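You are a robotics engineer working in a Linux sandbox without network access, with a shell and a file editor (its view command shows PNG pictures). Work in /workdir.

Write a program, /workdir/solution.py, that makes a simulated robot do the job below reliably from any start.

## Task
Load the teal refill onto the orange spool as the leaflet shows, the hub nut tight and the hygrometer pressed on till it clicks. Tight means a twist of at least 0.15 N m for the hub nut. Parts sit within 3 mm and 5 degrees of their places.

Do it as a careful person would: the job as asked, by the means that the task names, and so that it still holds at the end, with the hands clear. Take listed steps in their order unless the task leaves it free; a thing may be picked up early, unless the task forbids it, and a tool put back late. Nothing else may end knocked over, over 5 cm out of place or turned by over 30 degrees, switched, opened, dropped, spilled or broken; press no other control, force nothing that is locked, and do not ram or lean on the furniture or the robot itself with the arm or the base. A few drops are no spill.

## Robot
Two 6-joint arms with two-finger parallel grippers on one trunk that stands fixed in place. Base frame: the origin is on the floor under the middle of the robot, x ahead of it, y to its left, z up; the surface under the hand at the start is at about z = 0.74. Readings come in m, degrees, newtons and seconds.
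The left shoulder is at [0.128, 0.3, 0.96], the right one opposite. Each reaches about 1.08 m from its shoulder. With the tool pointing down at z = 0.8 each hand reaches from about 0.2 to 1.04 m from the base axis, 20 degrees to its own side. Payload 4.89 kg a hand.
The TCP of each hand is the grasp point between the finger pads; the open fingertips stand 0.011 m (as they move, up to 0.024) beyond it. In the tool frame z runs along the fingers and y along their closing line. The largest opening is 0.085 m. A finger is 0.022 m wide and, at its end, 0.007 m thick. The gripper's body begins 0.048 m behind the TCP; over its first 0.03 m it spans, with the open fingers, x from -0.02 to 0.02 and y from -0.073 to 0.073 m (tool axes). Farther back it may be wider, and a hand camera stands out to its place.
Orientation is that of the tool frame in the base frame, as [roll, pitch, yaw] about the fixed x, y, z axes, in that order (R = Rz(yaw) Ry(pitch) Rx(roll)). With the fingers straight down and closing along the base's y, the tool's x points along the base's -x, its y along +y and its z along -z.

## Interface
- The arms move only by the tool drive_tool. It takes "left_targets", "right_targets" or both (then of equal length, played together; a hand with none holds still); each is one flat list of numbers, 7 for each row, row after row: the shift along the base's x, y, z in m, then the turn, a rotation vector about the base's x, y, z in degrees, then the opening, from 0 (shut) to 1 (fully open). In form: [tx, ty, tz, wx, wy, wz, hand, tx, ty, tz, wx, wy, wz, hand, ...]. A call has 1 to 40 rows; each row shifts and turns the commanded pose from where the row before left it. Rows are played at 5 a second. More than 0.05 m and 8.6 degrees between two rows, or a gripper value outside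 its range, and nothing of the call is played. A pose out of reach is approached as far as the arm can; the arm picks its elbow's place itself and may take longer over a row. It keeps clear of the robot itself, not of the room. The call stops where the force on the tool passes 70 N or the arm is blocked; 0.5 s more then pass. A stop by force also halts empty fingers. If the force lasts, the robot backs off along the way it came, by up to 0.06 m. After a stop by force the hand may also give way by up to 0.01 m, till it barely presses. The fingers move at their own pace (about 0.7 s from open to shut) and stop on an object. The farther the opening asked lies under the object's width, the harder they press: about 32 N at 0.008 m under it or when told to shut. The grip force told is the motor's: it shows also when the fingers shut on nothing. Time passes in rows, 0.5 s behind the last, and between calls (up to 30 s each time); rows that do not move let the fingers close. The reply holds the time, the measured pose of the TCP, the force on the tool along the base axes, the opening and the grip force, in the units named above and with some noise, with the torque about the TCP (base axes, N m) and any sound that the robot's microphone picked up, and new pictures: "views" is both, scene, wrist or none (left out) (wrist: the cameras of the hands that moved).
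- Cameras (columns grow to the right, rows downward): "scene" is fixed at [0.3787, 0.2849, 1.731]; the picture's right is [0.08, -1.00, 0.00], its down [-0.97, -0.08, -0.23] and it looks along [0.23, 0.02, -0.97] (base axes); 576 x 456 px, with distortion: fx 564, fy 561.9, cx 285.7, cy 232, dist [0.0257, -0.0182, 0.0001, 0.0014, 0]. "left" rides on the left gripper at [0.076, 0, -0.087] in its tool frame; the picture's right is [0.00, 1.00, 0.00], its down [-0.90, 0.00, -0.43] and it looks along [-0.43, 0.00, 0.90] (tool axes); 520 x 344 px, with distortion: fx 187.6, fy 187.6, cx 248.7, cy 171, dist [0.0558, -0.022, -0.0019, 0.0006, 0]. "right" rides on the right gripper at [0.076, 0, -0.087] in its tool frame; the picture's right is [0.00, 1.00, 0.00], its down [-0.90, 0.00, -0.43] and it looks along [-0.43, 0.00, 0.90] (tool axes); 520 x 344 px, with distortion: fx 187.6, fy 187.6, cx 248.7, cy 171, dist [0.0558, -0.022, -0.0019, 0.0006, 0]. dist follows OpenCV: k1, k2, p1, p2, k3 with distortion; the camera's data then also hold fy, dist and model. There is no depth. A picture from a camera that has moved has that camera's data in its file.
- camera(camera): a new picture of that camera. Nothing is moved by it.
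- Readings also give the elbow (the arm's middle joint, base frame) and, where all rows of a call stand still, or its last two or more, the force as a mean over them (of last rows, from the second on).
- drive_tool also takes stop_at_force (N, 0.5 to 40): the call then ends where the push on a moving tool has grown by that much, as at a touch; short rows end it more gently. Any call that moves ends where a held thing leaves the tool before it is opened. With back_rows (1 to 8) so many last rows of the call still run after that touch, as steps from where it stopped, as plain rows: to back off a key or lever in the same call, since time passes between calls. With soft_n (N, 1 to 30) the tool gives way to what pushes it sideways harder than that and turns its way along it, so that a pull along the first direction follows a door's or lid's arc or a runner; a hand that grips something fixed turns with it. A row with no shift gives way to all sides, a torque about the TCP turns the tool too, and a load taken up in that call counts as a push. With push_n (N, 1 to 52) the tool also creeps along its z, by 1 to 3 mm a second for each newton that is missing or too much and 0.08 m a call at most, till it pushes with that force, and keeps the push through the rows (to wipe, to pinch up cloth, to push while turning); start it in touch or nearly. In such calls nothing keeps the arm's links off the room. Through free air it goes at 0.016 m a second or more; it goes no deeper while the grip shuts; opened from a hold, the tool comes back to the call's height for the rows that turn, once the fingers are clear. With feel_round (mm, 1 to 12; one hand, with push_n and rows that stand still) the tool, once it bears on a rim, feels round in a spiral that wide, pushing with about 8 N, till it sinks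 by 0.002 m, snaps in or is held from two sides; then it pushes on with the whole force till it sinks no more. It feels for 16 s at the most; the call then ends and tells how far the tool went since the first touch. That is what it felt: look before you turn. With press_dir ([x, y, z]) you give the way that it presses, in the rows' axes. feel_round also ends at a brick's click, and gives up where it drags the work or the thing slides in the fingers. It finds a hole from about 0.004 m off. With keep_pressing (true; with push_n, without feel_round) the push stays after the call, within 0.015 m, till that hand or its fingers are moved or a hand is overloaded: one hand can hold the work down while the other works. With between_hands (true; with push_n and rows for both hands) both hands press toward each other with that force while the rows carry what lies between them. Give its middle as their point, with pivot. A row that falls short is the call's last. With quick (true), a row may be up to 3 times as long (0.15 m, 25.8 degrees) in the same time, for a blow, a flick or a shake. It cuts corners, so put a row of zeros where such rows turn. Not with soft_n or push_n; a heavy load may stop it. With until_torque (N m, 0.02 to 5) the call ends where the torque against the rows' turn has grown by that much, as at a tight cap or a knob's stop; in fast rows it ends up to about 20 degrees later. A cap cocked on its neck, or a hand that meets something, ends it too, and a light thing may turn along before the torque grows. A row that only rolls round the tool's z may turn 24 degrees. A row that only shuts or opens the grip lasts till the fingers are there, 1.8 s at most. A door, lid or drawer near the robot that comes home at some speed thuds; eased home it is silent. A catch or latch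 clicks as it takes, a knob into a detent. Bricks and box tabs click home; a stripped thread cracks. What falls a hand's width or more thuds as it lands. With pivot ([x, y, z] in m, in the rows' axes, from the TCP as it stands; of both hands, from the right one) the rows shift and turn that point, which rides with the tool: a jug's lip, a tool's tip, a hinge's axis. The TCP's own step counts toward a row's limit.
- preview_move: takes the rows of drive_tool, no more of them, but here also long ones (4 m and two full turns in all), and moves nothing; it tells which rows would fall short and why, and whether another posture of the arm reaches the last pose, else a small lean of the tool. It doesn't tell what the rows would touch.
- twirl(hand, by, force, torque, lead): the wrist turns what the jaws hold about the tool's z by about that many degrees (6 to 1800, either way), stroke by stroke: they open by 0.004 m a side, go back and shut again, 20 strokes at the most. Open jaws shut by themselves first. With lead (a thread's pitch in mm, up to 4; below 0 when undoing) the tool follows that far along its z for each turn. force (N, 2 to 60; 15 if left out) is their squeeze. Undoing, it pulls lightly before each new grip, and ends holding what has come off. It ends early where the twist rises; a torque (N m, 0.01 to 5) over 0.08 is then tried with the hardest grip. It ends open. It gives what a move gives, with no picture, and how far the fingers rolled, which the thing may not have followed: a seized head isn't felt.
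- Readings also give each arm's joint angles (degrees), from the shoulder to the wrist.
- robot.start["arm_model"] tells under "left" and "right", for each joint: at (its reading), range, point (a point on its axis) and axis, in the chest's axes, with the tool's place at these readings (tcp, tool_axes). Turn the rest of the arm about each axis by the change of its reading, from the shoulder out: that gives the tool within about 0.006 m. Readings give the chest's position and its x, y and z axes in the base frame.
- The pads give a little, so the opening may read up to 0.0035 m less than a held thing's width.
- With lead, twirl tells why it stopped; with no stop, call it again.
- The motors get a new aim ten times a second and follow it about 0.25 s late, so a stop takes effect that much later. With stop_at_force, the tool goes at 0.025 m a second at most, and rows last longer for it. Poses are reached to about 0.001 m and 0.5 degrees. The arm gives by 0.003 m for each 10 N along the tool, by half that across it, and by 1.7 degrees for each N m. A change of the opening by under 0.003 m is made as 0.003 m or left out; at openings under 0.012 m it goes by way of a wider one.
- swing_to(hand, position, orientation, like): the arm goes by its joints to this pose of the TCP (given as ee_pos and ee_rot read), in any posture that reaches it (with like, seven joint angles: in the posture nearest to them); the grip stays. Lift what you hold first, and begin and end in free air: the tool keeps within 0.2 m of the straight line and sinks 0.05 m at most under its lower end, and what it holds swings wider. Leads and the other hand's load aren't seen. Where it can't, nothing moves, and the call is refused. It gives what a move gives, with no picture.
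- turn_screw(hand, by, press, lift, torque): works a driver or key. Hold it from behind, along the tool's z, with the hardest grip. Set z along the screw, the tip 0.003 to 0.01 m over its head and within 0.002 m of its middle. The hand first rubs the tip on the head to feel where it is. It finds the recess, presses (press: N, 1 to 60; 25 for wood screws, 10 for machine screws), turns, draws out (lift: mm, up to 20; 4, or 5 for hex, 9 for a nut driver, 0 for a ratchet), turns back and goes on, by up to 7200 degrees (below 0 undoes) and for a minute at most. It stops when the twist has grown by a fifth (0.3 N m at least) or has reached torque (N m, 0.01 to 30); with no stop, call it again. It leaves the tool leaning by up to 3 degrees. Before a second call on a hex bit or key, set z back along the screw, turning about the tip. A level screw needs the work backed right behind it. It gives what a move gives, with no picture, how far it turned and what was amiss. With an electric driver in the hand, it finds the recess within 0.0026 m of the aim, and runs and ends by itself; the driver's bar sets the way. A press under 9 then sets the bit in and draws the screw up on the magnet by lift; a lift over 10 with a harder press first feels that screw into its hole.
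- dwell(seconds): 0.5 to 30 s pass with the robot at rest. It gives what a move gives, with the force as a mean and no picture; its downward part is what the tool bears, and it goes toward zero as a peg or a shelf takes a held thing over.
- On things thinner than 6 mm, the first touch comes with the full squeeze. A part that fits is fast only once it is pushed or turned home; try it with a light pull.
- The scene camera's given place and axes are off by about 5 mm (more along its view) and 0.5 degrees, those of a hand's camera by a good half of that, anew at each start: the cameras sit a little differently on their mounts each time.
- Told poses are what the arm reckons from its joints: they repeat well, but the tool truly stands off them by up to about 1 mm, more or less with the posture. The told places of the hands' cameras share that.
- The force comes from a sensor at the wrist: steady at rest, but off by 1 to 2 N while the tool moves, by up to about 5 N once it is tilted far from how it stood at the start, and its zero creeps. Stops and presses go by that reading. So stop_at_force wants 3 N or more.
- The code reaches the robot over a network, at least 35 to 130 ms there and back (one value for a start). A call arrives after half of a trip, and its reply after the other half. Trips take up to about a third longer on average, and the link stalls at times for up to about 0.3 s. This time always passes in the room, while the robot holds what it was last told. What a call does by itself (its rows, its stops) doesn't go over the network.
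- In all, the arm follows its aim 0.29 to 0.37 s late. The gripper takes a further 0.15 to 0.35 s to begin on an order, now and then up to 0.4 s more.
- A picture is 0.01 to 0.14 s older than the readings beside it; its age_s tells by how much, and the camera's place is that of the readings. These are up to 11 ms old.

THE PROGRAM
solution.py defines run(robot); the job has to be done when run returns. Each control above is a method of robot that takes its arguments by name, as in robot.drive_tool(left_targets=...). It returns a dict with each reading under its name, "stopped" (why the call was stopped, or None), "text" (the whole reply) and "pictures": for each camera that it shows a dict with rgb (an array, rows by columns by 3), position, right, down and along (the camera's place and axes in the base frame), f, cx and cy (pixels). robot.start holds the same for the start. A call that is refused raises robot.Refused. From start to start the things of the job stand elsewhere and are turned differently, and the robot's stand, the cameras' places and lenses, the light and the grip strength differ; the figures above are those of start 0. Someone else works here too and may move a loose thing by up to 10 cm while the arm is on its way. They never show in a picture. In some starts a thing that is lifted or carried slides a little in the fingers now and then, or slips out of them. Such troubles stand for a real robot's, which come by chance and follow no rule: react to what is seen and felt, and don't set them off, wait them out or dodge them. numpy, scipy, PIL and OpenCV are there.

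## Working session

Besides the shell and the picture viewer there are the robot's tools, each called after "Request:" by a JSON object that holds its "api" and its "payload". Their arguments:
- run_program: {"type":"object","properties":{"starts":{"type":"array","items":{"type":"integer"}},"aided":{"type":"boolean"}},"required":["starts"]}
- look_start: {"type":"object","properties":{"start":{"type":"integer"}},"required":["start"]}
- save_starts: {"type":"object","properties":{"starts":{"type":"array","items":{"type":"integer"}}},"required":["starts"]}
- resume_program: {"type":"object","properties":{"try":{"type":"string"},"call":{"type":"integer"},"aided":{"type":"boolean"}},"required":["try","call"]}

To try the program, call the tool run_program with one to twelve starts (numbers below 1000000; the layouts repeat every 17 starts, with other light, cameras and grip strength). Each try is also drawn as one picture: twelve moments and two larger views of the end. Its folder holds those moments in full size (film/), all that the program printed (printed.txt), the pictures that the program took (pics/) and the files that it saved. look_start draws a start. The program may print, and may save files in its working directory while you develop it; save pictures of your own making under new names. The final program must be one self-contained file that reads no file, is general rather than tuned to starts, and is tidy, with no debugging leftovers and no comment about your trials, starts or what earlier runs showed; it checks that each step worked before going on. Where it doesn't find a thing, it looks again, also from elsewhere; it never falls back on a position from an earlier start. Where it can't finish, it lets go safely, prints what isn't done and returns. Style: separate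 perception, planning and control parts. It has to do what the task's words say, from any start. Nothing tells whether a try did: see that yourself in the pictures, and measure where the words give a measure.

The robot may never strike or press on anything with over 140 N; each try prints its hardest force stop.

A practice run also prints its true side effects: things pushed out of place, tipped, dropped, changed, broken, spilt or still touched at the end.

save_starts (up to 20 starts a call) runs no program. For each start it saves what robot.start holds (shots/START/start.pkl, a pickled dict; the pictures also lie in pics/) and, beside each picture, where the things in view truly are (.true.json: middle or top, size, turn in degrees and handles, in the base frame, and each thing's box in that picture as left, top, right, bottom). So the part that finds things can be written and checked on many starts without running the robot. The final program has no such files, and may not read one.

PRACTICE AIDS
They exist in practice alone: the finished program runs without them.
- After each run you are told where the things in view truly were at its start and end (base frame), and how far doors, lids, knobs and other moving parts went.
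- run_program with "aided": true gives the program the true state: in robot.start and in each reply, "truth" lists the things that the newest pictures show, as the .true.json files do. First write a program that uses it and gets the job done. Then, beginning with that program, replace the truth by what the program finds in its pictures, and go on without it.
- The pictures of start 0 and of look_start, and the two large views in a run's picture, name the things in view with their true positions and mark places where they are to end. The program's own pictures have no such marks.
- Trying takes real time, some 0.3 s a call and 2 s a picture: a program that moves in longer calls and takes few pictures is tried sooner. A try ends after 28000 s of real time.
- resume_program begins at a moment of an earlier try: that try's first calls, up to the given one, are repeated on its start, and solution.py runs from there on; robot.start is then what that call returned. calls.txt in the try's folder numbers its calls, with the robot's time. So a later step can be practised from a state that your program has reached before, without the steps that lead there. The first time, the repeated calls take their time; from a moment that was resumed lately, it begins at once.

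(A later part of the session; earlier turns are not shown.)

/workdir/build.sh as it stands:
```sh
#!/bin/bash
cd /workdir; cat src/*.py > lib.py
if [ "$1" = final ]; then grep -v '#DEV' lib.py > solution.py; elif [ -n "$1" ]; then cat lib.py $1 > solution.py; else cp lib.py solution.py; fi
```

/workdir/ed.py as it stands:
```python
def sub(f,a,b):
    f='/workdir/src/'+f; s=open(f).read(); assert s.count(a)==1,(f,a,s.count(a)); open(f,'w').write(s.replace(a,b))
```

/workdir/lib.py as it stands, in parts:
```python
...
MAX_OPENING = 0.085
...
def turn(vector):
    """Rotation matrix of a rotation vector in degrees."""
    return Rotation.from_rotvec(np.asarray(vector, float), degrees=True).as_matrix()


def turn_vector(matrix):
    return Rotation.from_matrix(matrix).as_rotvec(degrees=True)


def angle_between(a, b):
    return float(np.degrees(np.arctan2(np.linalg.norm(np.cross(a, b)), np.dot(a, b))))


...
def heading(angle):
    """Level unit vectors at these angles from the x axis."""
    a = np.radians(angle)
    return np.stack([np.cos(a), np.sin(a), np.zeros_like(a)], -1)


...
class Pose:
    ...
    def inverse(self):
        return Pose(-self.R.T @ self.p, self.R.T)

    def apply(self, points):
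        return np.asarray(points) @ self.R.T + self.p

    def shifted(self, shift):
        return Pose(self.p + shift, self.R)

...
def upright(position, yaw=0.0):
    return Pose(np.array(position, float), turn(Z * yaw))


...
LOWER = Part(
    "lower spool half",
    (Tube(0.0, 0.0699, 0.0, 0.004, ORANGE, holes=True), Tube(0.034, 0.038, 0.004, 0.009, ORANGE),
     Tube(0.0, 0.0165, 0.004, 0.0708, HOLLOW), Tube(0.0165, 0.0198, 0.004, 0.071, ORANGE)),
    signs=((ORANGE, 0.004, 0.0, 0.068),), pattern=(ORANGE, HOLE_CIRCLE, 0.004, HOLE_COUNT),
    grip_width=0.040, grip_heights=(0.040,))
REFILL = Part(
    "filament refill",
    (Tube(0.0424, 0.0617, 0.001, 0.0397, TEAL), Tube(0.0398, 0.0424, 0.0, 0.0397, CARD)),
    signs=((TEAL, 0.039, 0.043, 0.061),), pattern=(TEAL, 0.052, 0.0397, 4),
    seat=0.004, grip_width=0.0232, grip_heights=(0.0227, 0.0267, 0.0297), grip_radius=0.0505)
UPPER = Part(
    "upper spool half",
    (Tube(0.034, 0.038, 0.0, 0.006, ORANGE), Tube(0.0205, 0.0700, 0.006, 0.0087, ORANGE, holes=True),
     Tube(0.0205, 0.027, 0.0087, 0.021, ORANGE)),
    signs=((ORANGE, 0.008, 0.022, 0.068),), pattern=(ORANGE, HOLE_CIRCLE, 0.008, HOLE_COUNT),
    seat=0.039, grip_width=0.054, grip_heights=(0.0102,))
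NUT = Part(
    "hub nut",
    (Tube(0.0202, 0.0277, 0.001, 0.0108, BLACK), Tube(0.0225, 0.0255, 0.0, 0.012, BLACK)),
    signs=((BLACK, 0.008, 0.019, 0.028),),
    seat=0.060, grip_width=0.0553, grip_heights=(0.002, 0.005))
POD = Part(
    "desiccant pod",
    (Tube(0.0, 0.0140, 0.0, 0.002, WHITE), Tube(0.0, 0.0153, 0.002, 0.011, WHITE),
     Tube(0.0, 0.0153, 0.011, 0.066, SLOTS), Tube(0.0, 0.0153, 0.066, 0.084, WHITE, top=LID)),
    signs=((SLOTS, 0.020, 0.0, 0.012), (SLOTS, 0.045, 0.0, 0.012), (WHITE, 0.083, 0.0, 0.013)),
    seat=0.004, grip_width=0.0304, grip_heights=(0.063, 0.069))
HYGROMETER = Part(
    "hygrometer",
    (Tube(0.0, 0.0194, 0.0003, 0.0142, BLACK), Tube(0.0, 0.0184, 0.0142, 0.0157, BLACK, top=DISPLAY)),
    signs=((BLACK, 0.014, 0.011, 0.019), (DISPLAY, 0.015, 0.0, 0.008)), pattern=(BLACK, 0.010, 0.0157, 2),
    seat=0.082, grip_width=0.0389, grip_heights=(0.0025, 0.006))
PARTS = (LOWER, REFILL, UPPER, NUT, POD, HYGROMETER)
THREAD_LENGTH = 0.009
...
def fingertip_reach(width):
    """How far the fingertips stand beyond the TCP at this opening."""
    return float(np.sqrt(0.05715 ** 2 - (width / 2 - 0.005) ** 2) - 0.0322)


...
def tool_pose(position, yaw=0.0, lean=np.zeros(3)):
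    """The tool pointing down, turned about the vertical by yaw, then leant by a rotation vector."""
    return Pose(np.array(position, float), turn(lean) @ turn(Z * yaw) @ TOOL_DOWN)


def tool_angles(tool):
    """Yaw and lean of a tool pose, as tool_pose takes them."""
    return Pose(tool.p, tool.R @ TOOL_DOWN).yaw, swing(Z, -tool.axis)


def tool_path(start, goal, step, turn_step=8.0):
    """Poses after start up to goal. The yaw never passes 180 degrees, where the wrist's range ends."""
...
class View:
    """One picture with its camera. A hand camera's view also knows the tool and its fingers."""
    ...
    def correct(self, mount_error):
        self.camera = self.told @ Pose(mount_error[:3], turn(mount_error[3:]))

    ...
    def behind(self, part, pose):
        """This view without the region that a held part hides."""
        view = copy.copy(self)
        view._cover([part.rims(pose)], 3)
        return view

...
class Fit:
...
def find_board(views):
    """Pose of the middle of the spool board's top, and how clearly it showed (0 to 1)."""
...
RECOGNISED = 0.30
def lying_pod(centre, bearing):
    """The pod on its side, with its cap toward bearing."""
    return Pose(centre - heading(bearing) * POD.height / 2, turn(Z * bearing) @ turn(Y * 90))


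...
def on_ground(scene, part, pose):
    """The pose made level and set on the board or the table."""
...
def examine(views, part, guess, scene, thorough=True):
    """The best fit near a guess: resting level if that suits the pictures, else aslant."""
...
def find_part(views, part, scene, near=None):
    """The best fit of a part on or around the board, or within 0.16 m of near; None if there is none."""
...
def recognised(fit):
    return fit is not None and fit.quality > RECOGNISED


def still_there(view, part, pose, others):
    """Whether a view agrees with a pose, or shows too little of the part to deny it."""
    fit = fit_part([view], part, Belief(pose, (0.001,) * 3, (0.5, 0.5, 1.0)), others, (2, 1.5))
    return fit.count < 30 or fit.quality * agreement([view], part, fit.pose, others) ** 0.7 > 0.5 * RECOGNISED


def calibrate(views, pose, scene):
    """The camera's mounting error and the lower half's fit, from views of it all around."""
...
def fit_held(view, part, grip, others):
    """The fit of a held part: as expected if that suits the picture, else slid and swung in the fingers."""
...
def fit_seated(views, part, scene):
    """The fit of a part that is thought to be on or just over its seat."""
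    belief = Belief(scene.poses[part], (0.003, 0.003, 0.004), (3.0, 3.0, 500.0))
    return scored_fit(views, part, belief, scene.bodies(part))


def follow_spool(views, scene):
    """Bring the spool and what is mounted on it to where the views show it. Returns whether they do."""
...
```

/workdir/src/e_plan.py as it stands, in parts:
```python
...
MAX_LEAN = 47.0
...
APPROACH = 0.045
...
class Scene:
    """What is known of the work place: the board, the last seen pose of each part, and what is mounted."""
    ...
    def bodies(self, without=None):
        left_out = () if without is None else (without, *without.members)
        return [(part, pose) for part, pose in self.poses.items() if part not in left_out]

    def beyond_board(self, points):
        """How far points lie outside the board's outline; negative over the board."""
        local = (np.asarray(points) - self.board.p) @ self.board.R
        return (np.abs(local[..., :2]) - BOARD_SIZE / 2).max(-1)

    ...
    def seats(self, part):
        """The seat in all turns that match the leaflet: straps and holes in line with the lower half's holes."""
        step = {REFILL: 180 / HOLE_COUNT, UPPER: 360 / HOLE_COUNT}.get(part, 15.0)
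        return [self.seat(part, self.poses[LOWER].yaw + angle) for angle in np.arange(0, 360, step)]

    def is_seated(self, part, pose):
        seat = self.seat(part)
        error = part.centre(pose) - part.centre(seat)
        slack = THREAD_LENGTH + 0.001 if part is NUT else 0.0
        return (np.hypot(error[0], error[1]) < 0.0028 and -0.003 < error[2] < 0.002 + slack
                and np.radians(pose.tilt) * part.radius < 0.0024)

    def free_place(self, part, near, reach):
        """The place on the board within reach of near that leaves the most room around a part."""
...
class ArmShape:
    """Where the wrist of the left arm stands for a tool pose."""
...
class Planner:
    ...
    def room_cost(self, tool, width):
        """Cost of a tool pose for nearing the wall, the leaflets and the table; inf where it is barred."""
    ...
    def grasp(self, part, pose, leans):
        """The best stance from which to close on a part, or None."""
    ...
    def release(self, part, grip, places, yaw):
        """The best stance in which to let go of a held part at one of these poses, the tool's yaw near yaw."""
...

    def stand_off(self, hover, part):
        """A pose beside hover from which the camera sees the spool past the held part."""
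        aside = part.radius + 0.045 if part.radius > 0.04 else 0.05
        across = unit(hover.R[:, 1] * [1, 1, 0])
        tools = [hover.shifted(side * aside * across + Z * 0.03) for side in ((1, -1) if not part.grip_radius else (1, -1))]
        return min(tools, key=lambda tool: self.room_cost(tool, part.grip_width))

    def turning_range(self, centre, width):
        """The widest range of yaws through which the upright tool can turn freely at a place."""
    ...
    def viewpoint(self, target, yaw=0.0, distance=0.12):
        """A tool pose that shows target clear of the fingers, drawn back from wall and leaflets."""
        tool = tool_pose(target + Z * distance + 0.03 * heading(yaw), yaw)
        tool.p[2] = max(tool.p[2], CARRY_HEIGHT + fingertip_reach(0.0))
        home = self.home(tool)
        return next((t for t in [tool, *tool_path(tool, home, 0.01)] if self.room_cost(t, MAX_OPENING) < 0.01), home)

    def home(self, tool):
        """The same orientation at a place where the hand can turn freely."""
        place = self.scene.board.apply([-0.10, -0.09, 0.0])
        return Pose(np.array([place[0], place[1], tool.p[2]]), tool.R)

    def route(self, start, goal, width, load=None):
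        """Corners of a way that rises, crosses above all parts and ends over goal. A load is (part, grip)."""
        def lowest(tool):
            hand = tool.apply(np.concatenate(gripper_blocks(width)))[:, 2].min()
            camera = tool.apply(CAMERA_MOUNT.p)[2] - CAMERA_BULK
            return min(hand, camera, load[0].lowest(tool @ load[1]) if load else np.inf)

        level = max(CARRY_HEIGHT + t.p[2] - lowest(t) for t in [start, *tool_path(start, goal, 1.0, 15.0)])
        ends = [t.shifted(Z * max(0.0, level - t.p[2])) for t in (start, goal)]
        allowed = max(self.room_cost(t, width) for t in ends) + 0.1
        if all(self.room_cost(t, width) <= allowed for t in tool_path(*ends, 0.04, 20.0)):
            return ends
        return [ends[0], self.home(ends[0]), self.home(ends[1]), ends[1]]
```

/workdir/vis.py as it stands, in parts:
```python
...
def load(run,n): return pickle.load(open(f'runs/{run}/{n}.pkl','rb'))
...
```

```bash
cd /workdir; cat > src/f_control.py <<'E'
# =============================================================================
# Control
# =============================================================================

ARM_GIVE = 0.0003  # metres for each newton along the tool
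STILL = np.zeros(6)


class Setback(Exception):
    """A step did not go as planned; it may be tried again."""


class Hand:
    """One arm with its gripper, driven by absolute tool poses."""

    def __init__(self, robot, side):
        self.robot, self.side = robot, side
        self.reply = robot.start
        self.opening = min(self.width, MAX_OPENING)
        self.sounds = ""

    def reading(self, name):
        return np.array(self.reply[f"{self.side}_{name}"], float)

    @property
    def pose(self):
        return Pose(self.reading("ee_pos"), Rotation.from_euler("xyz", self.reading("ee_rot"), degrees=True).as_matrix())

    @property
    def width(self):
        return float(self.reading("width"))

    def holds(self, part):
        return self.opening == 0.0 and abs(self.width - part.grip_width) < 0.0045

    def drive(self, rows, **options):
        """Play rows of shift and turn. Returns whether a stop that the options ask for ended them."""
        rows = [[*map(float, row), self.opening / MAX_OPENING] for row in rows]
        for first in range(0, len(rows), 40):
            targets = [value for row in rows[first:first + 40] for value in row]
            try:
                self.reply = self.robot.drive_tool(**{f"{self.side}_targets": targets}, **options)
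            except self.robot.Refused as refusal:
                raise Setback(f"a move was refused: {refusal}") from refusal
            trace(self, options)  #DEV
            self.sounds += " ".join(line for line in self.reply["text"].splitlines() if "heard" in line)
            stop = self.reply["stopped"]
            if stop and (not options or "left the tool" in stop):
                raise Setback(stop)
            if stop:
                return True
        return False

    def _rows(self, goals, step):
        poses = [self.pose]
        for goal in goals:
            poses += tool_path(poses[-1], goal, step)
        return [[*(b.p - a.p), *turn_vector(b.R @ a.R.T)] for a, b in zip(poses, poses[1:])]

    def move(self, *goals, step=0.04):
        """Go through free air and come to rest."""
        self.drive(self._rows(goals, step) + [STILL] * 2)
        if np.linalg.norm(self.pose.p - goals[-1].p) > 0.01:
            raise Setback("the arm fell short of a pose")

    def feel(self, goal, force, step=0.004):
        """Go slowly toward goal. Returns whether a touch ended the move."""
        return self.drive(self._rows([goal], step), stop_at_force=force)

    def feel_round(self, force):
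        """Circle with a light push down until the held part sinks into its place."""
        self.drive([STILL] * 4, push_n=force, feel_round=4, press_dir=[0.0, 0.0, -1.0])

    def screw(self, angle, about, push, torque):
        """Turn about the vertical through a point while pushing down. Returns whether the torque ended it."""
        count = int(np.ceil(abs(angle) / 7.5))
        rows = [STILL] * 2 + [[0.0, 0.0, 0.0, 0.0, 0.0, angle / count]] * count
        return self.drive(rows, push_n=push, until_torque=torque, press_dir=[0.0, 0.0, -1.0],
                          pivot=[float(value) for value in about - self.pose.p])

    def ease_off(self, free_force):
        """Take back the push that the arm's give still holds; free_force is the upward force out of touch."""
        push = self.reading("force")[2] - free_force
        if push > 2.0:
            self.drive([[0.0, 0.0, (push - 1.0) * ARM_GIVE, 0.0, 0.0, 0.0]])

    def set_opening(self, opening):
        self.opening = float(np.clip(opening, 0.0, MAX_OPENING))
        self.drive([STILL] * 2)

    def picture(self):
        return self.robot.camera(camera=self.side)["pictures"][self.side]


E
cat > src/g_job.py <<'E'
# =============================================================================
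# The job
# =============================================================================

PARKED = (0.42, -0.25, 1.10)
SURVEY_PLACES = ((-0.08, 0.08), (0.08, 0.04), (0.10, -0.16), (-0.10, -0.12))
UPRIGHT_LEANS = range(-45, 46, 5)
LYING_LEANS = (-90, -80, -70, 70, 80, 90)
AFFORDABLE = 1.5
ATTEMPTS = 7
TOUCH = 4.0
TIGHTENING_TORQUE = 0.2
THREAD_PITCH = 0.0035
CLICK_FORCE = 24.0


@dataclass
class Load:
    """A held part and its pose in the tool frame."""
    part: Part
    grip: Pose


class Job:
    def __init__(self, robot):
        self.robot = robot
        self.hand = Hand(robot, "left")
        self.scene = self.planner = self.mount_error = self.load = None
        self.fastened = set()

    # ----- the order of work -----

    def work(self):
        self.persist("find the board", self.find_work_place)
        self.persist("set up the lower spool half", self.set_up)
        for part in PARTS[1:]:
            self.persist(f"mount the {part.name}", functools.partial(self.mount, part))

    def persist(self, name, step):
        """Repeat a step until it has seen that its result holds."""
        for _ in range(ATTEMPTS):
            try:
                if step():
                    return
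            except Setback as setback:
                print(f"{name}: {setback}")
                self.recover()
        raise Setback(f"could not {name}")

    def recover(self):
        """Rise clear of the work, with the part if it is still held."""
        if self.load:
            self.scene.poses[self.load.part] = self.hand.pose @ self.load.grip
            if not self.hand.holds(self.load.part):
                self.scene.poses[self.load.part] = on_ground(self.scene, self.load.part, self.scene.poses[self.load.part])
                self.load = None
        if not self.load and self.hand.opening == 0.0:
            self.hand.set_opening(self.hand.width + 0.006)
        self.hand.feel(self.hand.pose.shifted(Z * max(0.002, 0.90 - self.hand.pose.p[2])), 15.0)

    def finish(self):
        """Put down what is still held, take the hand away and tell what is not done."""
        try:
            if self.load:
                self.set_aside()
            if self.planner:
                self.travel(self.planner.home(tool_pose(Z * 1.05)))
        except Setback as setback:
            print(f"could not withdraw: {setback}")
        mounted = self.scene.mounted if self.scene else []
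        undone = [part.name for part in PARTS
                  if part not in mounted or (part in (NUT, HYGROMETER) and part not in self.fastened)]
        print("Not done: " + ", ".join(undone) if undone else "The spool is loaded.")

    # ----- moving and looking -----

    def travel(self, goal):
        corners = self.planner.route(self.hand.pose, goal, max(self.hand.width, self.hand.opening), self.load)
        self.hand.move(*corners, goal, step=0.025 if self.load else 0.04)

    def view(self):
        view = View(self.hand.picture(), self.mount_error, self.hand.width)
        trace_view(view)  #DEV
        return view

    def past_load(self, view):
        return view.behind(self.load.part, view.tool @ self.load.grip) if self.load else view

    def look_at(self, target, yaws=(-25.0, 25.0), distance=0.12):
        if not self.load:
            self.hand.opening = MAX_OPENING
        views = []
        for yaw in sorted(yaws, reverse=tool_angles(self.hand.pose)[0] > 0):
            self.travel(self.planner.viewpoint(target, yaw, distance))
            views.append(self.past_load(self.view()))
        return views

    def survey(self, yaw=0.0):
        return [view for x, y in SURVEY_PLACES for view in self.look_at(self.scene.board.apply([x, y, 0]), [yaw], 0.18)]

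    def find_work_place(self):
        Hand(self.robot, "right").move(tool_pose(PARKED))
        board, clearness = find_board([View(self.robot.camera(camera="scene")["pictures"]["scene"]), self.view()])
        if clearness < 0.15:
            self.hand.move(self.hand.pose.shifted([0.03, -0.04, 0.0]))
            raise Setback("the board is not in sight")
        self.scene = Scene(board)
        self.planner = Planner(self.scene, ArmShape(self.robot.start))
        self.overview = self.survey()
        board, clearness = find_board(self.overview)
        if clearness < 0.3:
            raise Setback("the board is not where it seemed to be")
        self.scene.board = board
        return True

    def note_parts(self, views, parts):
        for part in parts:
            fit = find_part(views, part, self.scene)
            trace_note('note', part, fit)  #DEV
            if recognised(fit):
                self.scene.poses[part] = fit.pose

    def locate(self, part):
        """Find a loose part anew: where it was last seen, then near there, then anywhere."""
        for yaw in (0.0, 0.0, 50.0, -50.0):
            if part not in self.scene.poses:
                self.note_parts(self.survey(yaw), [part])
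            if part not in self.scene.poses:
                continue
            guess = self.scene.poses.pop(part)
            views = self.look_at(part.centre(guess), (yaw - 25, yaw + 25))
            fit = examine(views, part, guess, self.scene)
            trace_note('locate', part, fit)  #DEV
            if recognised(fit) and still_there(views[-1], part, fit.pose, self.scene.bodies()):
                self.scene.poses[part] = fit.pose
                return
            fit = find_part(views[-1:], part, self.scene, near=guess.p)
            trace_note('near', part, fit)  #DEV
            if recognised(fit):
                self.scene.poses[part] = fit.pose
        raise Setback(f"the {part.name} is not in sight")

    def sight_spool(self, views):
        """Check where the spool stands; if these views do not show it, look for it from elsewhere."""
        if follow_spool([self.past_load(view) for view in views], self.scene):
            trace_note('spool', LOWER, Fit(self.scene.poses[LOWER], LAST[0].quality, LAST[0].count))  #DEV
            return
        for yaw in (0.0, 60.0, -60.0):
            for side in (0.12, -0.12):
                target = self.scene.poses[LOWER].p + side * heading(yaw + 90)
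                if follow_spool(self.look_at(target, [yaw], 0.24), self.scene):
                    raise Setback("the spool had moved")
        raise Setback("the spool is not in sight")

    def check_grip(self, view):
        part, grip = self.load.part, self.load.grip
        fit = fit_held(view, part, grip, self.scene.bodies())
        trace_note('held', part, fit, view.tool @ grip)  #DEV
        if fit.quality > 0.6 * RECOGNISED:
            self.load.grip = view.tool.inverse() @ fit.pose

    # ----- handling -----

    def pick(self, part, stance):
        pose = self.scene.poses[part]
        self.hand.opening = stance.opening
        self.travel(stance.tool.shifted(-APPROACH * stance.tool.axis))
        if not still_there(self.view(), part, pose, self.scene.bodies(part)):
            raise Setback(f"the {part.name} has moved")
        self.hand.feel(stance.tool, TOUCH)
        if np.linalg.norm(self.hand.pose.p - stance.tool.p) > 0.004:
            raise Setback(f"the fingers met something on the way to the {part.name}")
        self.hand.set_opening(0.0)
        if not self.hand.holds(part):
            raise Setback(f"the fingers did not close on the {part.name}")
        self.load = Load(part, self.hand.pose.inverse() @ self.scene.poses.pop(part))
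        self.hand.move(self.hand.pose.shifted(Z * 0.02), step=0.005)
        if not self.hand.holds(part):
            raise Setback(f"the {part.name} slipped out")

    def plan_grasp(self, part, leans=UPRIGHT_LEANS):
        stance = self.planner.grasp(part, self.scene.poses[part], leans)
        trace_plan('grasp', stance)  #DEV
        return stance if stance and stance.cost < AFFORDABLE else None

    def plan_release(self, places, yaw):
        stance = self.planner.release(self.load.part, self.load.grip, places, yaw)
        trace_plan('release', stance)  #DEV
        if stance is None:
            raise Setback(f"the {self.load.part.name} cannot be put there as it is held")
        return stance

    def let_go(self, opening, pose):
        part, self.load = self.load.part, None
        self.scene.poses[part] = pose
        self.hand.set_opening(opening)
        self.hand.feel(self.hand.pose.shifted(Z * 0.03), 10.0)

    def set_down(self, places):
        """Put the held part down at one of these poses on the board."""
        stance = self.plan_release(places, tool_angles(self.hand.pose)[0])
        self.travel(stance.tool.shifted(Z * 0.025))
        self.check_grip(self.view())
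        stance = self.plan_release(places, tool_angles(self.hand.pose)[0])
        self.hand.move(stance.tool.shifted(Z * 0.015))
        free_force = self.hand.reading("force")[2]
        self.hand.feel(stance.tool.shifted(-Z * 0.012), TOUCH, step=0.002)
        self.hand.ease_off(free_force)
        self.let_go(stance.opening, on_ground(self.scene, self.load.part, self.hand.pose @ self.load.grip))

    def set_aside(self):
        """Put the held part where there is room around it; a lying pod so that its cap is within reach."""
        part, pose = self.load.part, self.hand.pose @ self.load.grip
        place = self.scene.free_place(part, self.scene.board.p, 0.2)
        if part is POD and angle_between(self.load.grip.axis, -Z) > MAX_LEAN + 10:
            self.set_down([self.planner.pod_rest(place, self.load.grip)])
        else:
            self.set_down([upright(place, pose.yaw + angle) for angle in range(0, 360, 20)])

    # ----- the steps -----

    def set_up(self):
        """Calibrate the camera on the lower half, and see that this stands level and well on the board."""
        if self.load:
            self.set_aside()
        if LOWER not in self.scene.poses:
            self.note_parts(self.overview, (UPPER, LOWER))
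        if LOWER not in self.scene.poses:
            self.overview = self.survey(40.0)
            raise Setback("the lower spool half is not in sight")
        guess = self.scene.poses.pop(LOWER)
        views = self.look_at(LOWER.centre(guess), (-100.0, 0.0, 100.0))
        error, fit = calibrate(views, guess, self.scene)
        trace_note(f'calibrate {np.round(error*[1e3,1e3,1e3,1,1,1],2)}', LOWER, fit)  #DEV
        if fit.quality < 0.45 or not all(still_there(view, LOWER, fit.pose, self.scene.bodies()) for view in views):
            self.overview = self.survey()
            raise Setback("the lower spool half has moved")
        self.mount_error, self.scene.poses[LOWER] = error, fit.pose
        for view in self.overview:
            view.correct(error)
        self.note_parts(self.overview, [part for part in (UPPER, REFILL, NUT, HYGROMETER, POD) if part not in self.scene.poses])
        if fit.pose.tilt < 2.0 and self.scene.beyond_board(fit.pose.p) < -0.015:
            self.scene.mounted = [LOWER]
            return True
        stance = self.plan_grasp(LOWER)
        if stance is None:
            raise Setback("the lower spool half is out of reach")
        self.pick(LOWER, stance)
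        self.set_down([upright(self.scene.free_place(LOWER, fit.pose.p, 0.046), fit.pose.yaw)])
        return False

    def mount(self, part):
        """One round of work on a part. Returns whether it was seen to be in place and fastened."""
        if not self.load and self.is_mounted(part):
            if part in self.fastened or part not in (NUT, HYGROMETER):
                return True
            self.scene.mounted.remove(part)
            self.tighten_nut() if part is NUT else self.press_hygrometer()
            return False
        self.fastened.discard(part)
        if not self.load:
            self.locate(part)
            if self.scene.is_seated(part, self.scene.poses[part]):
                return False
            stance = self.plan_grasp(part)
            if stance is None:
                return self.bring_within_reach(part)
            self.pick(part, stance)
        self.insert(part)
        return False

    def bring_within_reach(self, part):
        """Move a part that cannot be taken as its mounting needs to a free place."""
        stance = self.plan_grasp(part, (*UPRIGHT_LEANS, *LYING_LEANS))
        if stance is None:
            raise Setback(f"the {part.name} is out of reach")
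        self.pick(part, stance)
        self.set_aside()
        return False

    def is_mounted(self, part):
        """If a part was last seen at its seat, look whether it sits there."""
        pose = self.scene.poses.get(part)
        if pose is None or np.linalg.norm((pose.p - self.scene.seat(part).p)[:2]) > 0.012:
            return False
        views = self.look_at(self.scene.seat(part).p + Z * part.height, distance=0.08)
        self.scene.mounted.append(part)
        if follow_spool(views, self.scene):
            fit = fit_seated(views, part, self.scene)
            trace_note('seated', part, fit, self.scene.seat(part))  #DEV
            if recognised(fit):
                self.scene.poses[part] = fit.pose
                if self.scene.is_seated(part, fit.pose, part in self.fastened):
                    return True
        self.scene.mounted.remove(part)
        return False

    def insert(self, part):
        """Bring the held part over the spool, line it up by sight and lower it onto its seat."""
        whole, spool = self.scene.spool
        clearance = Z * (whole.height + 0.008 - part.seat)
        try:
            stance = self.plan_release(self.scene.seats(part), 135.0 if part is NUT else 0.0)
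        except Setback:
            self.set_aside()
            raise
        self.travel(self.planner.stand_off(stance.tool.shifted(clearance), part))
        views = [self.view()]
        self.check_grip(views[0])
        self.sight_spool(views)
        for searching in (False, True):
            stance = self.plan_release(self.scene.seats(part), tool_angles(self.hand.pose)[0])
            hover = stance.tool.shifted(clearance - Z * stance.drop)
            self.hand.move(hover.shifted(Z * max(0.0, self.hand.pose.p[2] - hover.p[2])), hover, step=0.02)
            view = self.view()
            self.check_grip(view)
            self.sight_spool([views[0], view])
            stance = self.plan_release(self.scene.seats(part), tool_angles(self.hand.pose)[0])
            self.hand.move(stance.tool.shifted(clearance - Z * stance.drop), step=0.01)
            free_force = self.hand.reading("force")[2]
            if self.lower(part, stance, searching):
                break
            self.hand.ease_off(free_force)
            self.hand.feel(self.hand.pose.shifted(Z * (hover.p[2] - self.hand.pose.p[2])), 15.0)
        else:
            raise Setback(f"the {part.name} did not go onto its seat")
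        if part is NUT:
            self.tighten_nut()
            return
        if part is HYGROMETER:
            self.click()
        self.hand.ease_off(free_force)
        self.let_go(stance.opening, self.scene.seat(part, (self.hand.pose @ self.load.grip).yaw))

    def lower(self, part, stance, searching):
        """Go down until the part bears on its seat or hangs just over it. Returns whether it got there."""
        rest = stance.tool.p[2] + {NUT: THREAD_LENGTH, HYGROMETER: 0.001}.get(part, 0.0)
        bottom = rest - (0.0 if stance.drop > 0.002 else 0.005)
        self.hand.feel(stance.tool.shifted(Z * (bottom - stance.tool.p[2])), TOUCH, step=0.003)
        trace_plan(f'lower {1000*(self.hand.pose.p[2]-rest):.1f}', None)  #DEV
        if searching and self.hand.pose.p[2] > rest + 0.0025:
            self.hand.feel_round(8.0)
            if self.hand.pose.p[2] > rest + 0.0025:
                self.hand.feel(self.hand.pose.shifted(Z * (bottom - self.hand.pose.p[2])), TOUCH, step=0.003)
        return self.hand.pose.p[2] < rest + 0.0025

    def tighten_nut(self):
        """Screw the nut down stroke by stroke, taking it anew after each, until it resists at its seat."""
        seat = self.scene.seat(NUT).p[2]
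        nut = self.hand.pose @ self.load.grip if self.load else self.scene.poses[NUT]
        for _ in range(8):
            if not self.load:
                nut = self.take_nut(nut)
            start, yaw = self.hand.pose, tool_angles(self.hand.pose)[0]
            last = self.planner.turning_range(start.p, NUT.grip_width)[0]
            angle = max(last - yaw, -360.0 if start.tilt > 176 else -60.0)
            free_force = self.hand.reading("force")[2]
            push = float(np.clip(0.4 * self.hand.reading("grip_force"), 10.0, 14.0))
            resisted = self.hand.screw(angle, nut.p, push, TIGHTENING_TORQUE)
            self.hand.ease_off(free_force)
            turned = yaw - tool_angles(self.hand.pose)[0]
            moved = self.hand.pose @ self.load.grip
            nut = upright([moved.p[0], moved.p[1], max(seat, moved.p[2], nut.p[2] - THREAD_PITCH * turned / 360)])
            trace_plan(f'stroke {turned:.0f} {resisted} z {1000*(moved.p[2]-seat):.1f} {1000*(nut.p[2]-seat):.1f}', None)  #DEV
            self.load, self.scene.poses[NUT] = None, nut
            self.hand.set_opening(NUT.grip_width + 0.016)
            if resisted:
                self.fastened.add(NUT)
                break
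        self.hand.feel(self.hand.pose.shifted(Z * 0.03), 10.0)

    def take_nut(self, nut):
        """Close the upright hand on the nut where it sits on the hub, turned back as far as it can."""
        place = nut.p + Z * (0.0025 + fingertip_reach(NUT.grip_width))
        self.hand.opening = NUT.grip_width + 0.016
        tool = tool_pose(place, self.planner.turning_range(place, self.hand.opening)[1])
        if np.linalg.norm(self.hand.pose.p - place) < 0.005:
            self.hand.move(tool)
        else:
            self.travel(tool.shifted(Z * 0.025))
            self.hand.feel(tool, TOUCH)
        self.hand.set_opening(0.0)
        if not self.hand.holds(NUT):
            raise Setback("the fingers did not close on the hub nut")
        self.load = Load(NUT, self.hand.pose.inverse() @ self.scene.poses.pop(NUT))
        return nut

    def click(self):
        """Push straight down and listen for the catch."""
        self.hand.sounds = ""
        self.hand.feel(self.hand.pose.shifted(-Z * (CLICK_FORCE * ARM_GIVE + 0.003)), CLICK_FORCE - TOUCH, step=0.001)
        if "snap" in self.hand.sounds or "click" in self.hand.sounds:
            self.fastened.add(HYGROMETER)

    def press_hygrometer(self):
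        """Press the hygrometer home with the shut fingertips."""
        top = self.scene.poses[HYGROMETER].p + Z * (HYGROMETER.height + fingertip_reach(0.0))
        self.hand.set_opening(0.0)
        self.travel(tool_pose(top + Z * 0.012))
        if not self.hand.feel(tool_pose(top - Z * 0.005), TOUCH, step=0.002):
            raise Setback("the fingertips missed the hygrometer")
        self.click()
        self.hand.move(tool_pose(top + Z * 0.03), step=0.01)


def run(robot):
    job = Job(robot)
    trace_job(job)  #DEV
    try:
        job.work()
    except Setback as setback:
        print(setback)
    job.finish()
E
cat > src/z_dev.py <<'E'
import pickle, time  #DEV
STATE = dict(n=0, truth={})  #DEV
def tlog(*a):  #DEV
    with open('trace.txt', 'a') as f: print(*a, file=f)  #DEV
def trace(hand, options):  #DEV
    r = hand.reply; s = hand.side  #DEV
    extra = [l[:220] for l in r['text'].split('\n') if not l.startswith(('clock', 'left_', 'right_', 'chest', 'left joints', 'right joints', 'stops so', 'hardest'))]  #DEV
    extra = ['TOUCH' if 'force on the tool changed by as much' in l else l for l in extra]  #DEV
    yaw, lean = tool_angles(hand.pose)  #DEV
    tlog('   ', r['clock'], s[0], r[s + '_ee_pos'], f'y{yaw:.0f} l{np.linalg.norm(lean):.1f}', 'F', r[s + '_force'], 'T', r[s + '_ft_torque'][2], 'w', r[s + '_width'], r[s + '_grip_force'], {k: v for k, v in options.items() if k not in ('pivot', 'press_dir')} or '', *extra)  #DEV
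LAST=[]  #DEV
def trace_fits(part, fits): LAST[:] = fits  #DEV
def trace_job(job):  #DEV
    STATE['job'] = job; camera = job.robot.camera  #DEV
    def wrapped(**k):  #DEV
        r = camera(**k); STATE['last'] = r  #DEV
        STATE['truth'].update({t['name']: t for t in r.get('truth') or []})  #DEV
        return r  #DEV
    job.hand.picture = lambda: wrapped(camera='left')['pictures']['left']  #DEV
def trace_view(view):  #DEV
    job = STATE['job']; STATE['n'] += 1; sc = job.scene  #DEV
    raw = lambda p: (p.p, p.R)  #DEV
    pickle.dump(dict(picture=STATE['last']['pictures']['left'], truth=STATE['last'].get('truth'), error=job.mount_error, width=job.hand.width, load=job.load and (job.load.part.name, raw(job.load.grip)), board=sc and raw(sc.board), poses=sc and {p.name: raw(q) for p, q in sc.poses.items()}, mounted=sc and [p.name for p in sc.mounted]), open(f"view{STATE['n']:03d}.pkl", 'wb'))  #DEV
def trace_note(tag, part, fit, expected=None):  #DEV
    if fit is None: return tlog(f"[{STATE['n']}]", tag, part.name, 'NONE')  #DEV
    out = f"[{STATE['n']}] {tag} {part.name} q{fit.quality:.2f} n{fit.count} c{np.round(part.centre(fit.pose), 4)} tilt {fit.pose.tilt:.1f} yaw {fit.pose.yaw:.0f}"  #DEV
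    if expected is not None: out += f" vs exp {np.round(1000 * (part.centre(fit.pose) - part.centre(expected)), 1)} {angle_between(fit.pose.axis, expected.axis):.1f}"  #DEV
    if tag == 'held': out += f" firm/slid {LAST[0].quality:.2f}/{LAST[1].quality:.2f}"  #DEV
    t = STATE['truth'].get(part.name)  #DEV
    if t: out += f" | ERR {np.round(1000 * (part.centre(fit.pose) - t['centre']), 1)} true tilt {t['tilt']} yaw {t['yaw']}"  #DEV
    tlog(out)  #DEV
def trace_plan(tag, stance):  #DEV
    tlog(tag, '' if stance is None else f'{np.round(stance.tool.p, 4)} y{tool_angles(stance.tool)[0]:.0f} l{np.linalg.norm(tool_angles(stance.tool)[1]):.0f} o{stance.opening:.3f} c{stance.cost:.2f} d{stance.drop:.3f}')  #DEV
E
python - <<'E'
from ed import *
sub('e_plan.py','''    def is_seated(self, part, pose):
''','''    def is_seated(self, part, pose, fastened=False):
''')
sub('e_plan.py','if part is NUT else 0.0','if part is NUT and not fastened else 0.0')
sub('e_plan.py',"load[0].lowest(tool @ load[1])","load.part.lowest(tool @ load.grip)")
sub('e_plan.py'," A load is (part, grip).","")
sub('e_plan.py',"for side in ((1, -1) if not part.grip_radius else (1, -1))]","for side in (1, -1)]")
sub('e_plan.py','''    def stand_off(''','''    def pod_rest(self, place, grip):
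        """How to lay the held pod at a place so that it can then be taken from its cap's side."""
        def cost(pose):
            stance = self.grasp(POD, pose, (-45, 45))
            laying = self.room_cost(pose @ grip.inverse(), POD.grip_width + 0.02)
            return stance.cost + laying if stance else np.inf

        centre = place + Z * POD.radius
        rolled = Pose(np.zeros(3), turn(Z * np.degrees(np.arctan2(grip.R[2, 1], grip.R[2, 0]))).T)
        return min((lying_pod(centre, bearing) @ rolled for bearing in range(-180, 180, 30)), key=cost)

    def stand_off(''')
E
./build.sh; python -c "import lib"
```

```text
(no output)
```

Request:
{"api": "run_program", "payload": {"starts": [35], "aided": true}}

```text
start 35: the program ran to its end; ended at 497 s after 185 calls; force stops 0; side effects: none; picture: runs/013_start35/film.png
truly, at the start (base frame, m): lower spool half middle [0.482, 0.237, 0.784], turned -91.0 degrees; filament refill middle [0.423, 0.419, 0.769], turned -103.0 degrees; upper spool half middle [0.625, 0.472, 0.759], turned -91.0 degrees; desiccant pod middle [0.682, 0.266, 0.791], turned -97.0 degrees; hub nut middle [0.621, 0.338, 0.755], turned -91.0 degrees; hygrometer middle [0.629, 0.175, 0.757], turned -105.0 degrees; axis driver middle [0.57, 0.024, 0.766], turned 90.0 degrees; extruder driver middle [0.628, 0.024, 0.766], turned -90.0 degrees; extruder driver middle [0.57, 0.08, 0.766], turned -90.0 degrees; axis driver middle [0.628, 0.08, 0.766], turned 90.0 degrees; axis driver middle [0.686, 0.024, 0.766], turned -90.0 degrees; axis driver middle [0.686, 0.08, 0.766], turned -90.0 degrees; control board middle [0.576, -0.152, 0.776], turned -90.0 degrees; electronics board middle [0.618, -0.152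, 0.749], turned -90.0 degrees; fan bridge middle [0.7, -0.152, 0.755], turned -90.0 degrees; spool board middle [0.549, 0.361, 0.744], turned -91.0 degrees
truly, at the end (base frame, m): lower spool half middle [0.486, 0.24, 0.784], turned -89.0 degrees; filament refill middle [0.486, 0.24, 0.773], turned -110.0 degrees; upper spool half middle [0.486, 0.24, 0.798], turned -163.0 degrees; desiccant pod middle [0.486, 0.24, 0.795], turned -87.0 degrees; hub nut middle [0.486, 0.24, 0.815], turned -155.0 degrees; hygrometer middle [0.486, 0.24, 0.839], turned -94.0 degrees; spool board middle [0.55, 0.361, 0.744], turned -91.0 degrees; extruder driver middle [0.57, 0.08, 0.766], turned -90.0 degrees; computer module middle [0.56, -0.324, 0.765], turned -90.0 degrees; axis driver middle [0.628, 0.08, 0.766], turned 90.0 degrees; control board middle [0.576, -0.152, 0.776], turned -90.0 degrees; radio module middle [0.56, -0.398, 0.763], turned -90.0 degrees; blade fuse middle [0.62, -0.302, 0.761], turned -90.0 degrees; axis driver middle [0.57, 0.024, 0.766], turned 90.0 degrees; blade fuse middle [0.62, -0.357, 0.761], turned -90.0 degrees; extruder driver middle [0.628, 0.024, 0.766], turned -90.0 degrees
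mount the filament refill: the filament refill cannot be put there as it is held
mount the filament refill: the filament refill cannot be put there as it is held
mount the upper spool half: the upper spool half has moved
The spool is loaded.
```

```bash
cd /workdir; grep -v '^    ' runs/013_start35/trace.txt | cut -c1-230
```

```text
[5] note upper spool half q0.74 n653 c[0.6218 0.4706 0.76  ] tilt 0.1 yaw 17 | ERR [-3.2 -1.4  1. ] true tilt 0 yaw -91.0
[5] note lower spool half q0.70 n778 c[0.479  0.2349 0.7846] tilt 0.0 yaw 17 | ERR [-3.  -2.1  0.6] true tilt 0 yaw -91.0
[8] calibrate [ 0.69  0.12 -0.07 -0.5   0.18  0.07] lower spool half q0.73 n1150 c[0.4815 0.2368 0.7845] tilt 0.0 yaw 17 | ERR [-0.5 -0.2  0.5] true tilt 0 yaw -91.0
[8] note filament refill q0.59 n484 c[0.4222 0.4185 0.7697] tilt 0.0 yaw -13 | ERR [-0.8 -0.5  0.7] true tilt 0 yaw -103.0
[8] note hub nut q0.76 n337 c[0.621  0.3384 0.7557] tilt 0.0 yaw -6 | ERR [-0.   0.4  0.7] true tilt 0 yaw -91.0
[8] note hygrometer q0.69 n224 c[0.6293 0.1745 0.7573] tilt 0.0 yaw 77 | ERR [ 0.3 -0.5  0.3] true tilt 0 yaw -105.0
[8] note desiccant pod q0.45 n278 c[0.6817 0.2665 0.7912] tilt 0.0 yaw -10 | ERR [-0.3  0.5  0.2] true tilt 0 yaw -97.0
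[10] locate filament refill q0.57 n667 c[0.4222 0.4185 0.7697] tilt 0.0 yaw -13 | ERR [-0.8 -0.5  0.7] true tilt 0 yaw -103.0
grasp [0.4286 0.3684 0.7971] y7 l0 o0.047 c0.01 d0.000
release [0.483  0.186  0.8075] y2 l0 o0.027 c0.28 d0.008
[12] held filament refill q0.66 n293 c[0.4781 0.3426 0.8869] tilt 0.5 yaw -19 vs exp [-0.7 -0.7  0.9] 0.4 firm/slid 0.66/0.66 | ERR [-1.9 -0.4  1.9] true tilt 0 yaw -109.0
[12] spool lower spool half q0.67 n245 c[0.4822 0.2364 0.7844] tilt 0.0 yaw 17 | ERR [ 0.2 -0.6  0.4] true tilt 0 yaw -91.0
release 
release 
release [0.4581 0.341  0.7947] y1 l0 o0.043 c0.00 d0.000
[13] held filament refill q0.66 n287 c[0.4561 0.3905 0.7936] tilt 0.2 yaw -18 vs exp [-0.1 -0.1  0.1] 0.1 firm/slid 0.66/0.66 | ERR [-1.9 -0.5  2.6] true tilt 0 yaw -109.0
release [0.4581 0.3411 0.7946] y1 l0 o0.043 c0.00 d0.000
[15] locate filament refill q0.52 n679 c[0.4566 0.391  0.7694] tilt 0.1 yaw -109 | ERR [-0.4 -0.   0.4] true tilt 0 yaw -109.0
grasp [0.4575 0.3405 0.7969] y1 l0 o0.047 c0.00 d0.000
release [0.4831 0.1861 0.809 ] y0 l0 o0.027 c0.27 d0.008
[17] held filament refill q0.66 n292 c[0.4807 0.3425 0.8864] tilt 0.3 yaw -109 vs exp [-0.5 -0.2  1.2] 0.5 firm/slid 0.66/0.66 | ERR [-1.3 -0.5  1.4] true tilt 0 yaw -109.0
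[17] spool lower spool half q0.69 n250 c[0.4822 0.2363 0.7843] tilt 0.0 yaw 17 | ERR [ 0.2 -0.7  0.3] true tilt 0 yaw -91.0
release [0.4836 0.1863 0.8101] y0 l0 o0.027 c0.33 d0.010
[18] held filament refill q0.65 n290 c[0.4815 0.2359 0.8478] tilt 0.1 yaw -109 vs exp [-0.  -0.1  0.1] 0.1 firm/slid 0.65/0.65 | ERR [-1.5 -0.1  1.8] true tilt 0 yaw -110.0
[18] spool lower spool half q0.66 n341 c[0.4816 0.2366 0.7844] tilt 0.0 yaw 17 | ERR [-0.4 -0.4  0.4] true tilt 0 yaw -91.0
release [0.4832 0.1867 0.81  ] y0 l0 o0.027 c0.33 d0.010
lower 1.1 
[20] seated filament refill q0.55 n685 c[0.4808 0.2376 0.7745] tilt 0.2 yaw -21 vs exp [-0.6  0.2  0.8] 0.2 | ERR [-1.2 -0.4  1.5] true tilt 0 yaw -111.0
[22] locate upper spool half q0.72 n429 c[0.6248 0.4727 0.76  ] tilt 0.1 yaw 17 | ERR [-0.2  0.7  1. ] true tilt 0 yaw -91.0
grasp [0.6221 0.4663 0.783 ] y67 l25 o0.078 c0.37 d0.000
[25] locate upper spool half q0.02 n424 c[0.6281 0.4716 0.7595] tilt 0.0 yaw 23 | ERR [97.1  8.6  0.5] true tilt 0 yaw -86.0
[25] near upper spool half q0.85 n359 c[0.5303 0.4631 0.7597] tilt 0.0 yaw -14 | ERR [-0.7  0.1  0.7] true tilt 0 yaw -86.0
[27] locate upper spool half q0.78 n553 c[0.5305 0.4633 0.76  ] tilt 0.0 yaw -14 | ERR [-0.5  0.3  1. ] true tilt 0 yaw -86.0
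grasp [0.5282 0.4581 0.7828] y66 l20 o0.078 c0.31 d0.000
release [0.476  0.2386 0.8227] y-9 l20 o0.074 c0.02 d0.000
[29] held upper spool half q0.83 n357 c[0.4991 0.3507 0.87  ] tilt 0.7 yaw -88 vs exp [-0.8  0.3  0.1] 0.5 firm/slid 0.83/0.83 | ERR [-1.9 -0.3  1. ] true tilt 0 yaw -160.0
[29] spool lower spool half q0.63 n271 c[0.4815 0.2376 0.7852] tilt 0.6 yaw 11 | ERR [-0.5  0.6  1.2] true tilt 0 yaw -91.0
release [0.477  0.239  0.8225] y-17 l19 o0.074 c0.02 d0.000
[30] held upper spool half q0.85 n340 c[0.4808 0.2363 0.8391] tilt 0.4 yaw -97 vs exp [-0.   0.1 -0.1] 0.1 firm/slid 0.85/0.85 | ERR [-1.2  0.3  0.1] true tilt 1 yaw -169.0
[30] spool lower spool half q0.52 n392 c[0.481  0.2373 0.7851] tilt 0.5 yaw -92 | ERR [-1.   0.3  1.1] true tilt 0 yaw -91.0
release [0.4767 0.2388 0.8226] y-12 l20 o0.074 c0.01 d0.000
lower -0.2 
[32] seated upper spool half q0.79 n656 c[0.4825 0.2368 0.7989] tilt 0.4 yaw -92 vs exp [ 0.4 -0.9 -0. ] 0.4 | ERR [-0.5 -0.2  0.9] true tilt 0 yaw -165.0
[34] locate hub nut q0.65 n271 c[0.6205 0.3381 0.7552] tilt 0.0 yaw -7 | ERR [-0.5  0.1  0.2] true tilt 0 yaw -91.0
grasp [0.6205 0.3381 0.7715] y3 l0 o0.079 c0.00 d0.000
release [0.4822 0.2381 0.8318] y128 l0 o0.075 c0.01 d0.000
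[36] held hub nut q0.66 n171 c[0.4431 0.2053 0.8663] tilt 0.6 yaw 117 vs exp [ 1.  -0.4  1.8] 0.2 firm/slid 0.66/0.68 | ERR [ 1.1 -1.7  2.3] true tilt 0 yaw 33.0
[36] spool lower spool half q0.73 n281 c[0.4824 0.2366 0.785 ] tilt 0.5 yaw -92 | ERR [-0.6 -0.4  1. ] true tilt 0 yaw -91.0
release [0.4816 0.2378 0.8311] y128 l0 o0.075 c0.03 d0.001
[37] held hub nut q0.58 n163 c[0.4826 0.2368 0.8351] tilt 0.3 yaw 118 vs exp [ 0.1 -0.   0.3] 0.1 firm/slid 0.58/0.57 | ERR [ 0.6 -1.2  2.1] true tilt 0 yaw 33.0
[37] spool lower spool half q0.70 n557 c[0.4823 0.2366 0.7852] tilt 0.5 yaw -93 | ERR [-0.7 -0.4  1.2] true tilt 0 yaw -91.0
release [0.4814 0.2378 0.832 ] y128 l0 o0.075 c0.06 d0.002
lower -0.7 
stroke 262 False z 7.7 7.7 
stroke 270 False z 4.6 5.1 
stroke 270 False z 1.7 2.5 
stroke 107 True z 0.8 1.4 
[39] seated hub nut q0.56 n260 c[0.4852 0.2375 0.8161] tilt 3.6 yaw -15 vs exp [ 1.2 -0.4  0.6] 3.6 | ERR [-0.8 -0.5  1.1] true tilt 0 yaw -157.0
[41] locate desiccant pod q0.49 n128 c[0.6816 0.2661 0.7909] tilt 0.0 yaw -18 | ERR [-0.4  0.1 -0.1] true tilt 0 yaw -97.0
grasp [0.6816 0.2661 0.8359] y2 l0 o0.054 c0.00 d0.000
release [0.4839 0.2381 0.8489] y2 l0 o0.050 c0.24 d0.008
[43] held desiccant pod q0.54 n109 c[0.4824 0.2873 0.9094] tilt 0.4 yaw -19 vs exp [-0.5  0.1  0.4] 0.2 firm/slid 0.54/0.56 | ERR [-1.6 -0.7  0.4] true tilt 0 yaw -98.0
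[43] spool lower spool half q0.42 n319 c[0.4847 0.2369 0.7849] tilt 0.6 yaw -94 | ERR [-1.3 -1.1  0.9] true tilt 0 yaw -91.0
release [0.4852 0.2374 0.8484] y2 l0 o0.050 c0.24 d0.008
[44] held desiccant pod q0.66 n94 c[0.4842 0.2372 0.8723] tilt 0.2 yaw -19 vs exp [-0.1  0.   0.5] 0.3 firm/slid 0.66/0.66 | ERR [-1.8  0.2  1.3] true tilt 0 yaw -98.0
[44] spool lower spool half q0.49 n605 c[0.4855 0.2369 0.785 ] tilt 0.6 yaw -94 | ERR [-0.5 -1.1  1. ] true tilt 0 yaw -91.0
release [0.4864 0.2375 0.849 ] y1 l0 o0.050 c0.27 d0.009
lower 58.0 
release [0.4864 0.2375 0.849 ] y1 l0 o0.050 c0.27 d0.009
[45] held desiccant pod q0.69 n90 c[0.4851 0.2367 0.8708] tilt 0.3 yaw -19 vs exp [-0.1 -0.   0.1] 0.1 firm/slid 0.69/0.69 | ERR [-1.9 -0.3  0.8] true tilt 1 yaw -98.0
[45] spool lower spool half q0.49 n604 c[0.4862 0.2376 0.785 ] tilt 0.6 yaw -94 | ERR [ 0.2 -0.4  1. ] true tilt 0 yaw -91.0
release [0.4871 0.2382 0.8489] y1 l0 o0.050 c0.27 d0.009
lower 57.4 
[47] seated desiccant pod q0.68 n60 c[0.486  0.2393 0.795 ] tilt 0.8 yaw 88 vs exp [-0.5 -0.8 -0.5] 0.8 | ERR [0.  0.3 0. ] true tilt 0 yaw -99.0
[49] locate hygrometer q0.80 n187 c[0.6288 0.1748 0.7569] tilt 0.0 yaw 75 | ERR [-0.2 -0.2 -0.1] true tilt 0 yaw -105.0
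grasp [0.6288 0.1748 0.7747] y-5 l0 o0.063 c0.00 d0.000
release [0.4859 0.2399 0.8568] y6 l0 o0.059 c0.01 d0.000
[51] held hygrometer q0.70 n119 c[0.4797 0.2884 0.8832] tilt 0.4 yaw 86 vs exp [ 0.  -0.2  0.8] 0.3 firm/slid 0.70/0.73 | ERR [-0.3 -0.6  0.2] true tilt 0 yaw -94.0
[51] spool lower spool half q0.54 n326 c[0.4864 0.2384 0.7849] tilt 0.6 yaw -94 | ERR [0.4 0.4 0.9] true tilt 0 yaw -92.0
release [0.4845 0.2392 0.8559] y6 l1 o0.059 c0.00 d0.000
[52] held hygrometer q0.63 n110 c[0.4841 0.2384 0.854 ] tilt 0.3 yaw 86 vs exp [-0.2 -0.1  0.3] 0.2 firm/slid 0.63/0.65 | ERR [-0.9 -0.6  1. ] true tilt 0 yaw -94.0
[52] spool lower spool half q0.59 n659 c[0.4862 0.2385 0.7851] tilt 0.7 yaw -94 | ERR [0.2 0.5 1.1] true tilt 0 yaw -92.0
release [0.4844 0.2394 0.8559] y6 l1 o0.059 c0.00 d0.000
lower 3.6 
release [0.4844 0.2394 0.8559] y6 l1 o0.059 c0.00 d0.000
[53] held hygrometer q0.64 n111 c[0.4833 0.2382 0.8538] tilt 0.3 yaw 86 vs exp [-0.2 -0.   0.3] 0.2 firm/slid 0.64/0.66 | ERR [-0.7 -0.8  0.8] true tilt 0 yaw -94.0
[53] spool lower spool half q0.58 n660 c[0.4861 0.2384 0.7851] tilt 0.7 yaw -94 | ERR [ 0.1 -0.6  1.1] true tilt 0 yaw -92.0
release [0.4846 0.2395 0.8556] y6 l1 o0.059 c0.00 d0.000
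lower 4.3 
[55] seated hygrometer q0.86 n122 c[0.4854 0.2402 0.8384] tilt 0.7 yaw 86 vs exp [ 2.   0.3 -0.9] 0.7 | ERR [-0.6  0.2 -0.6] true tilt 0 yaw -94.0
```

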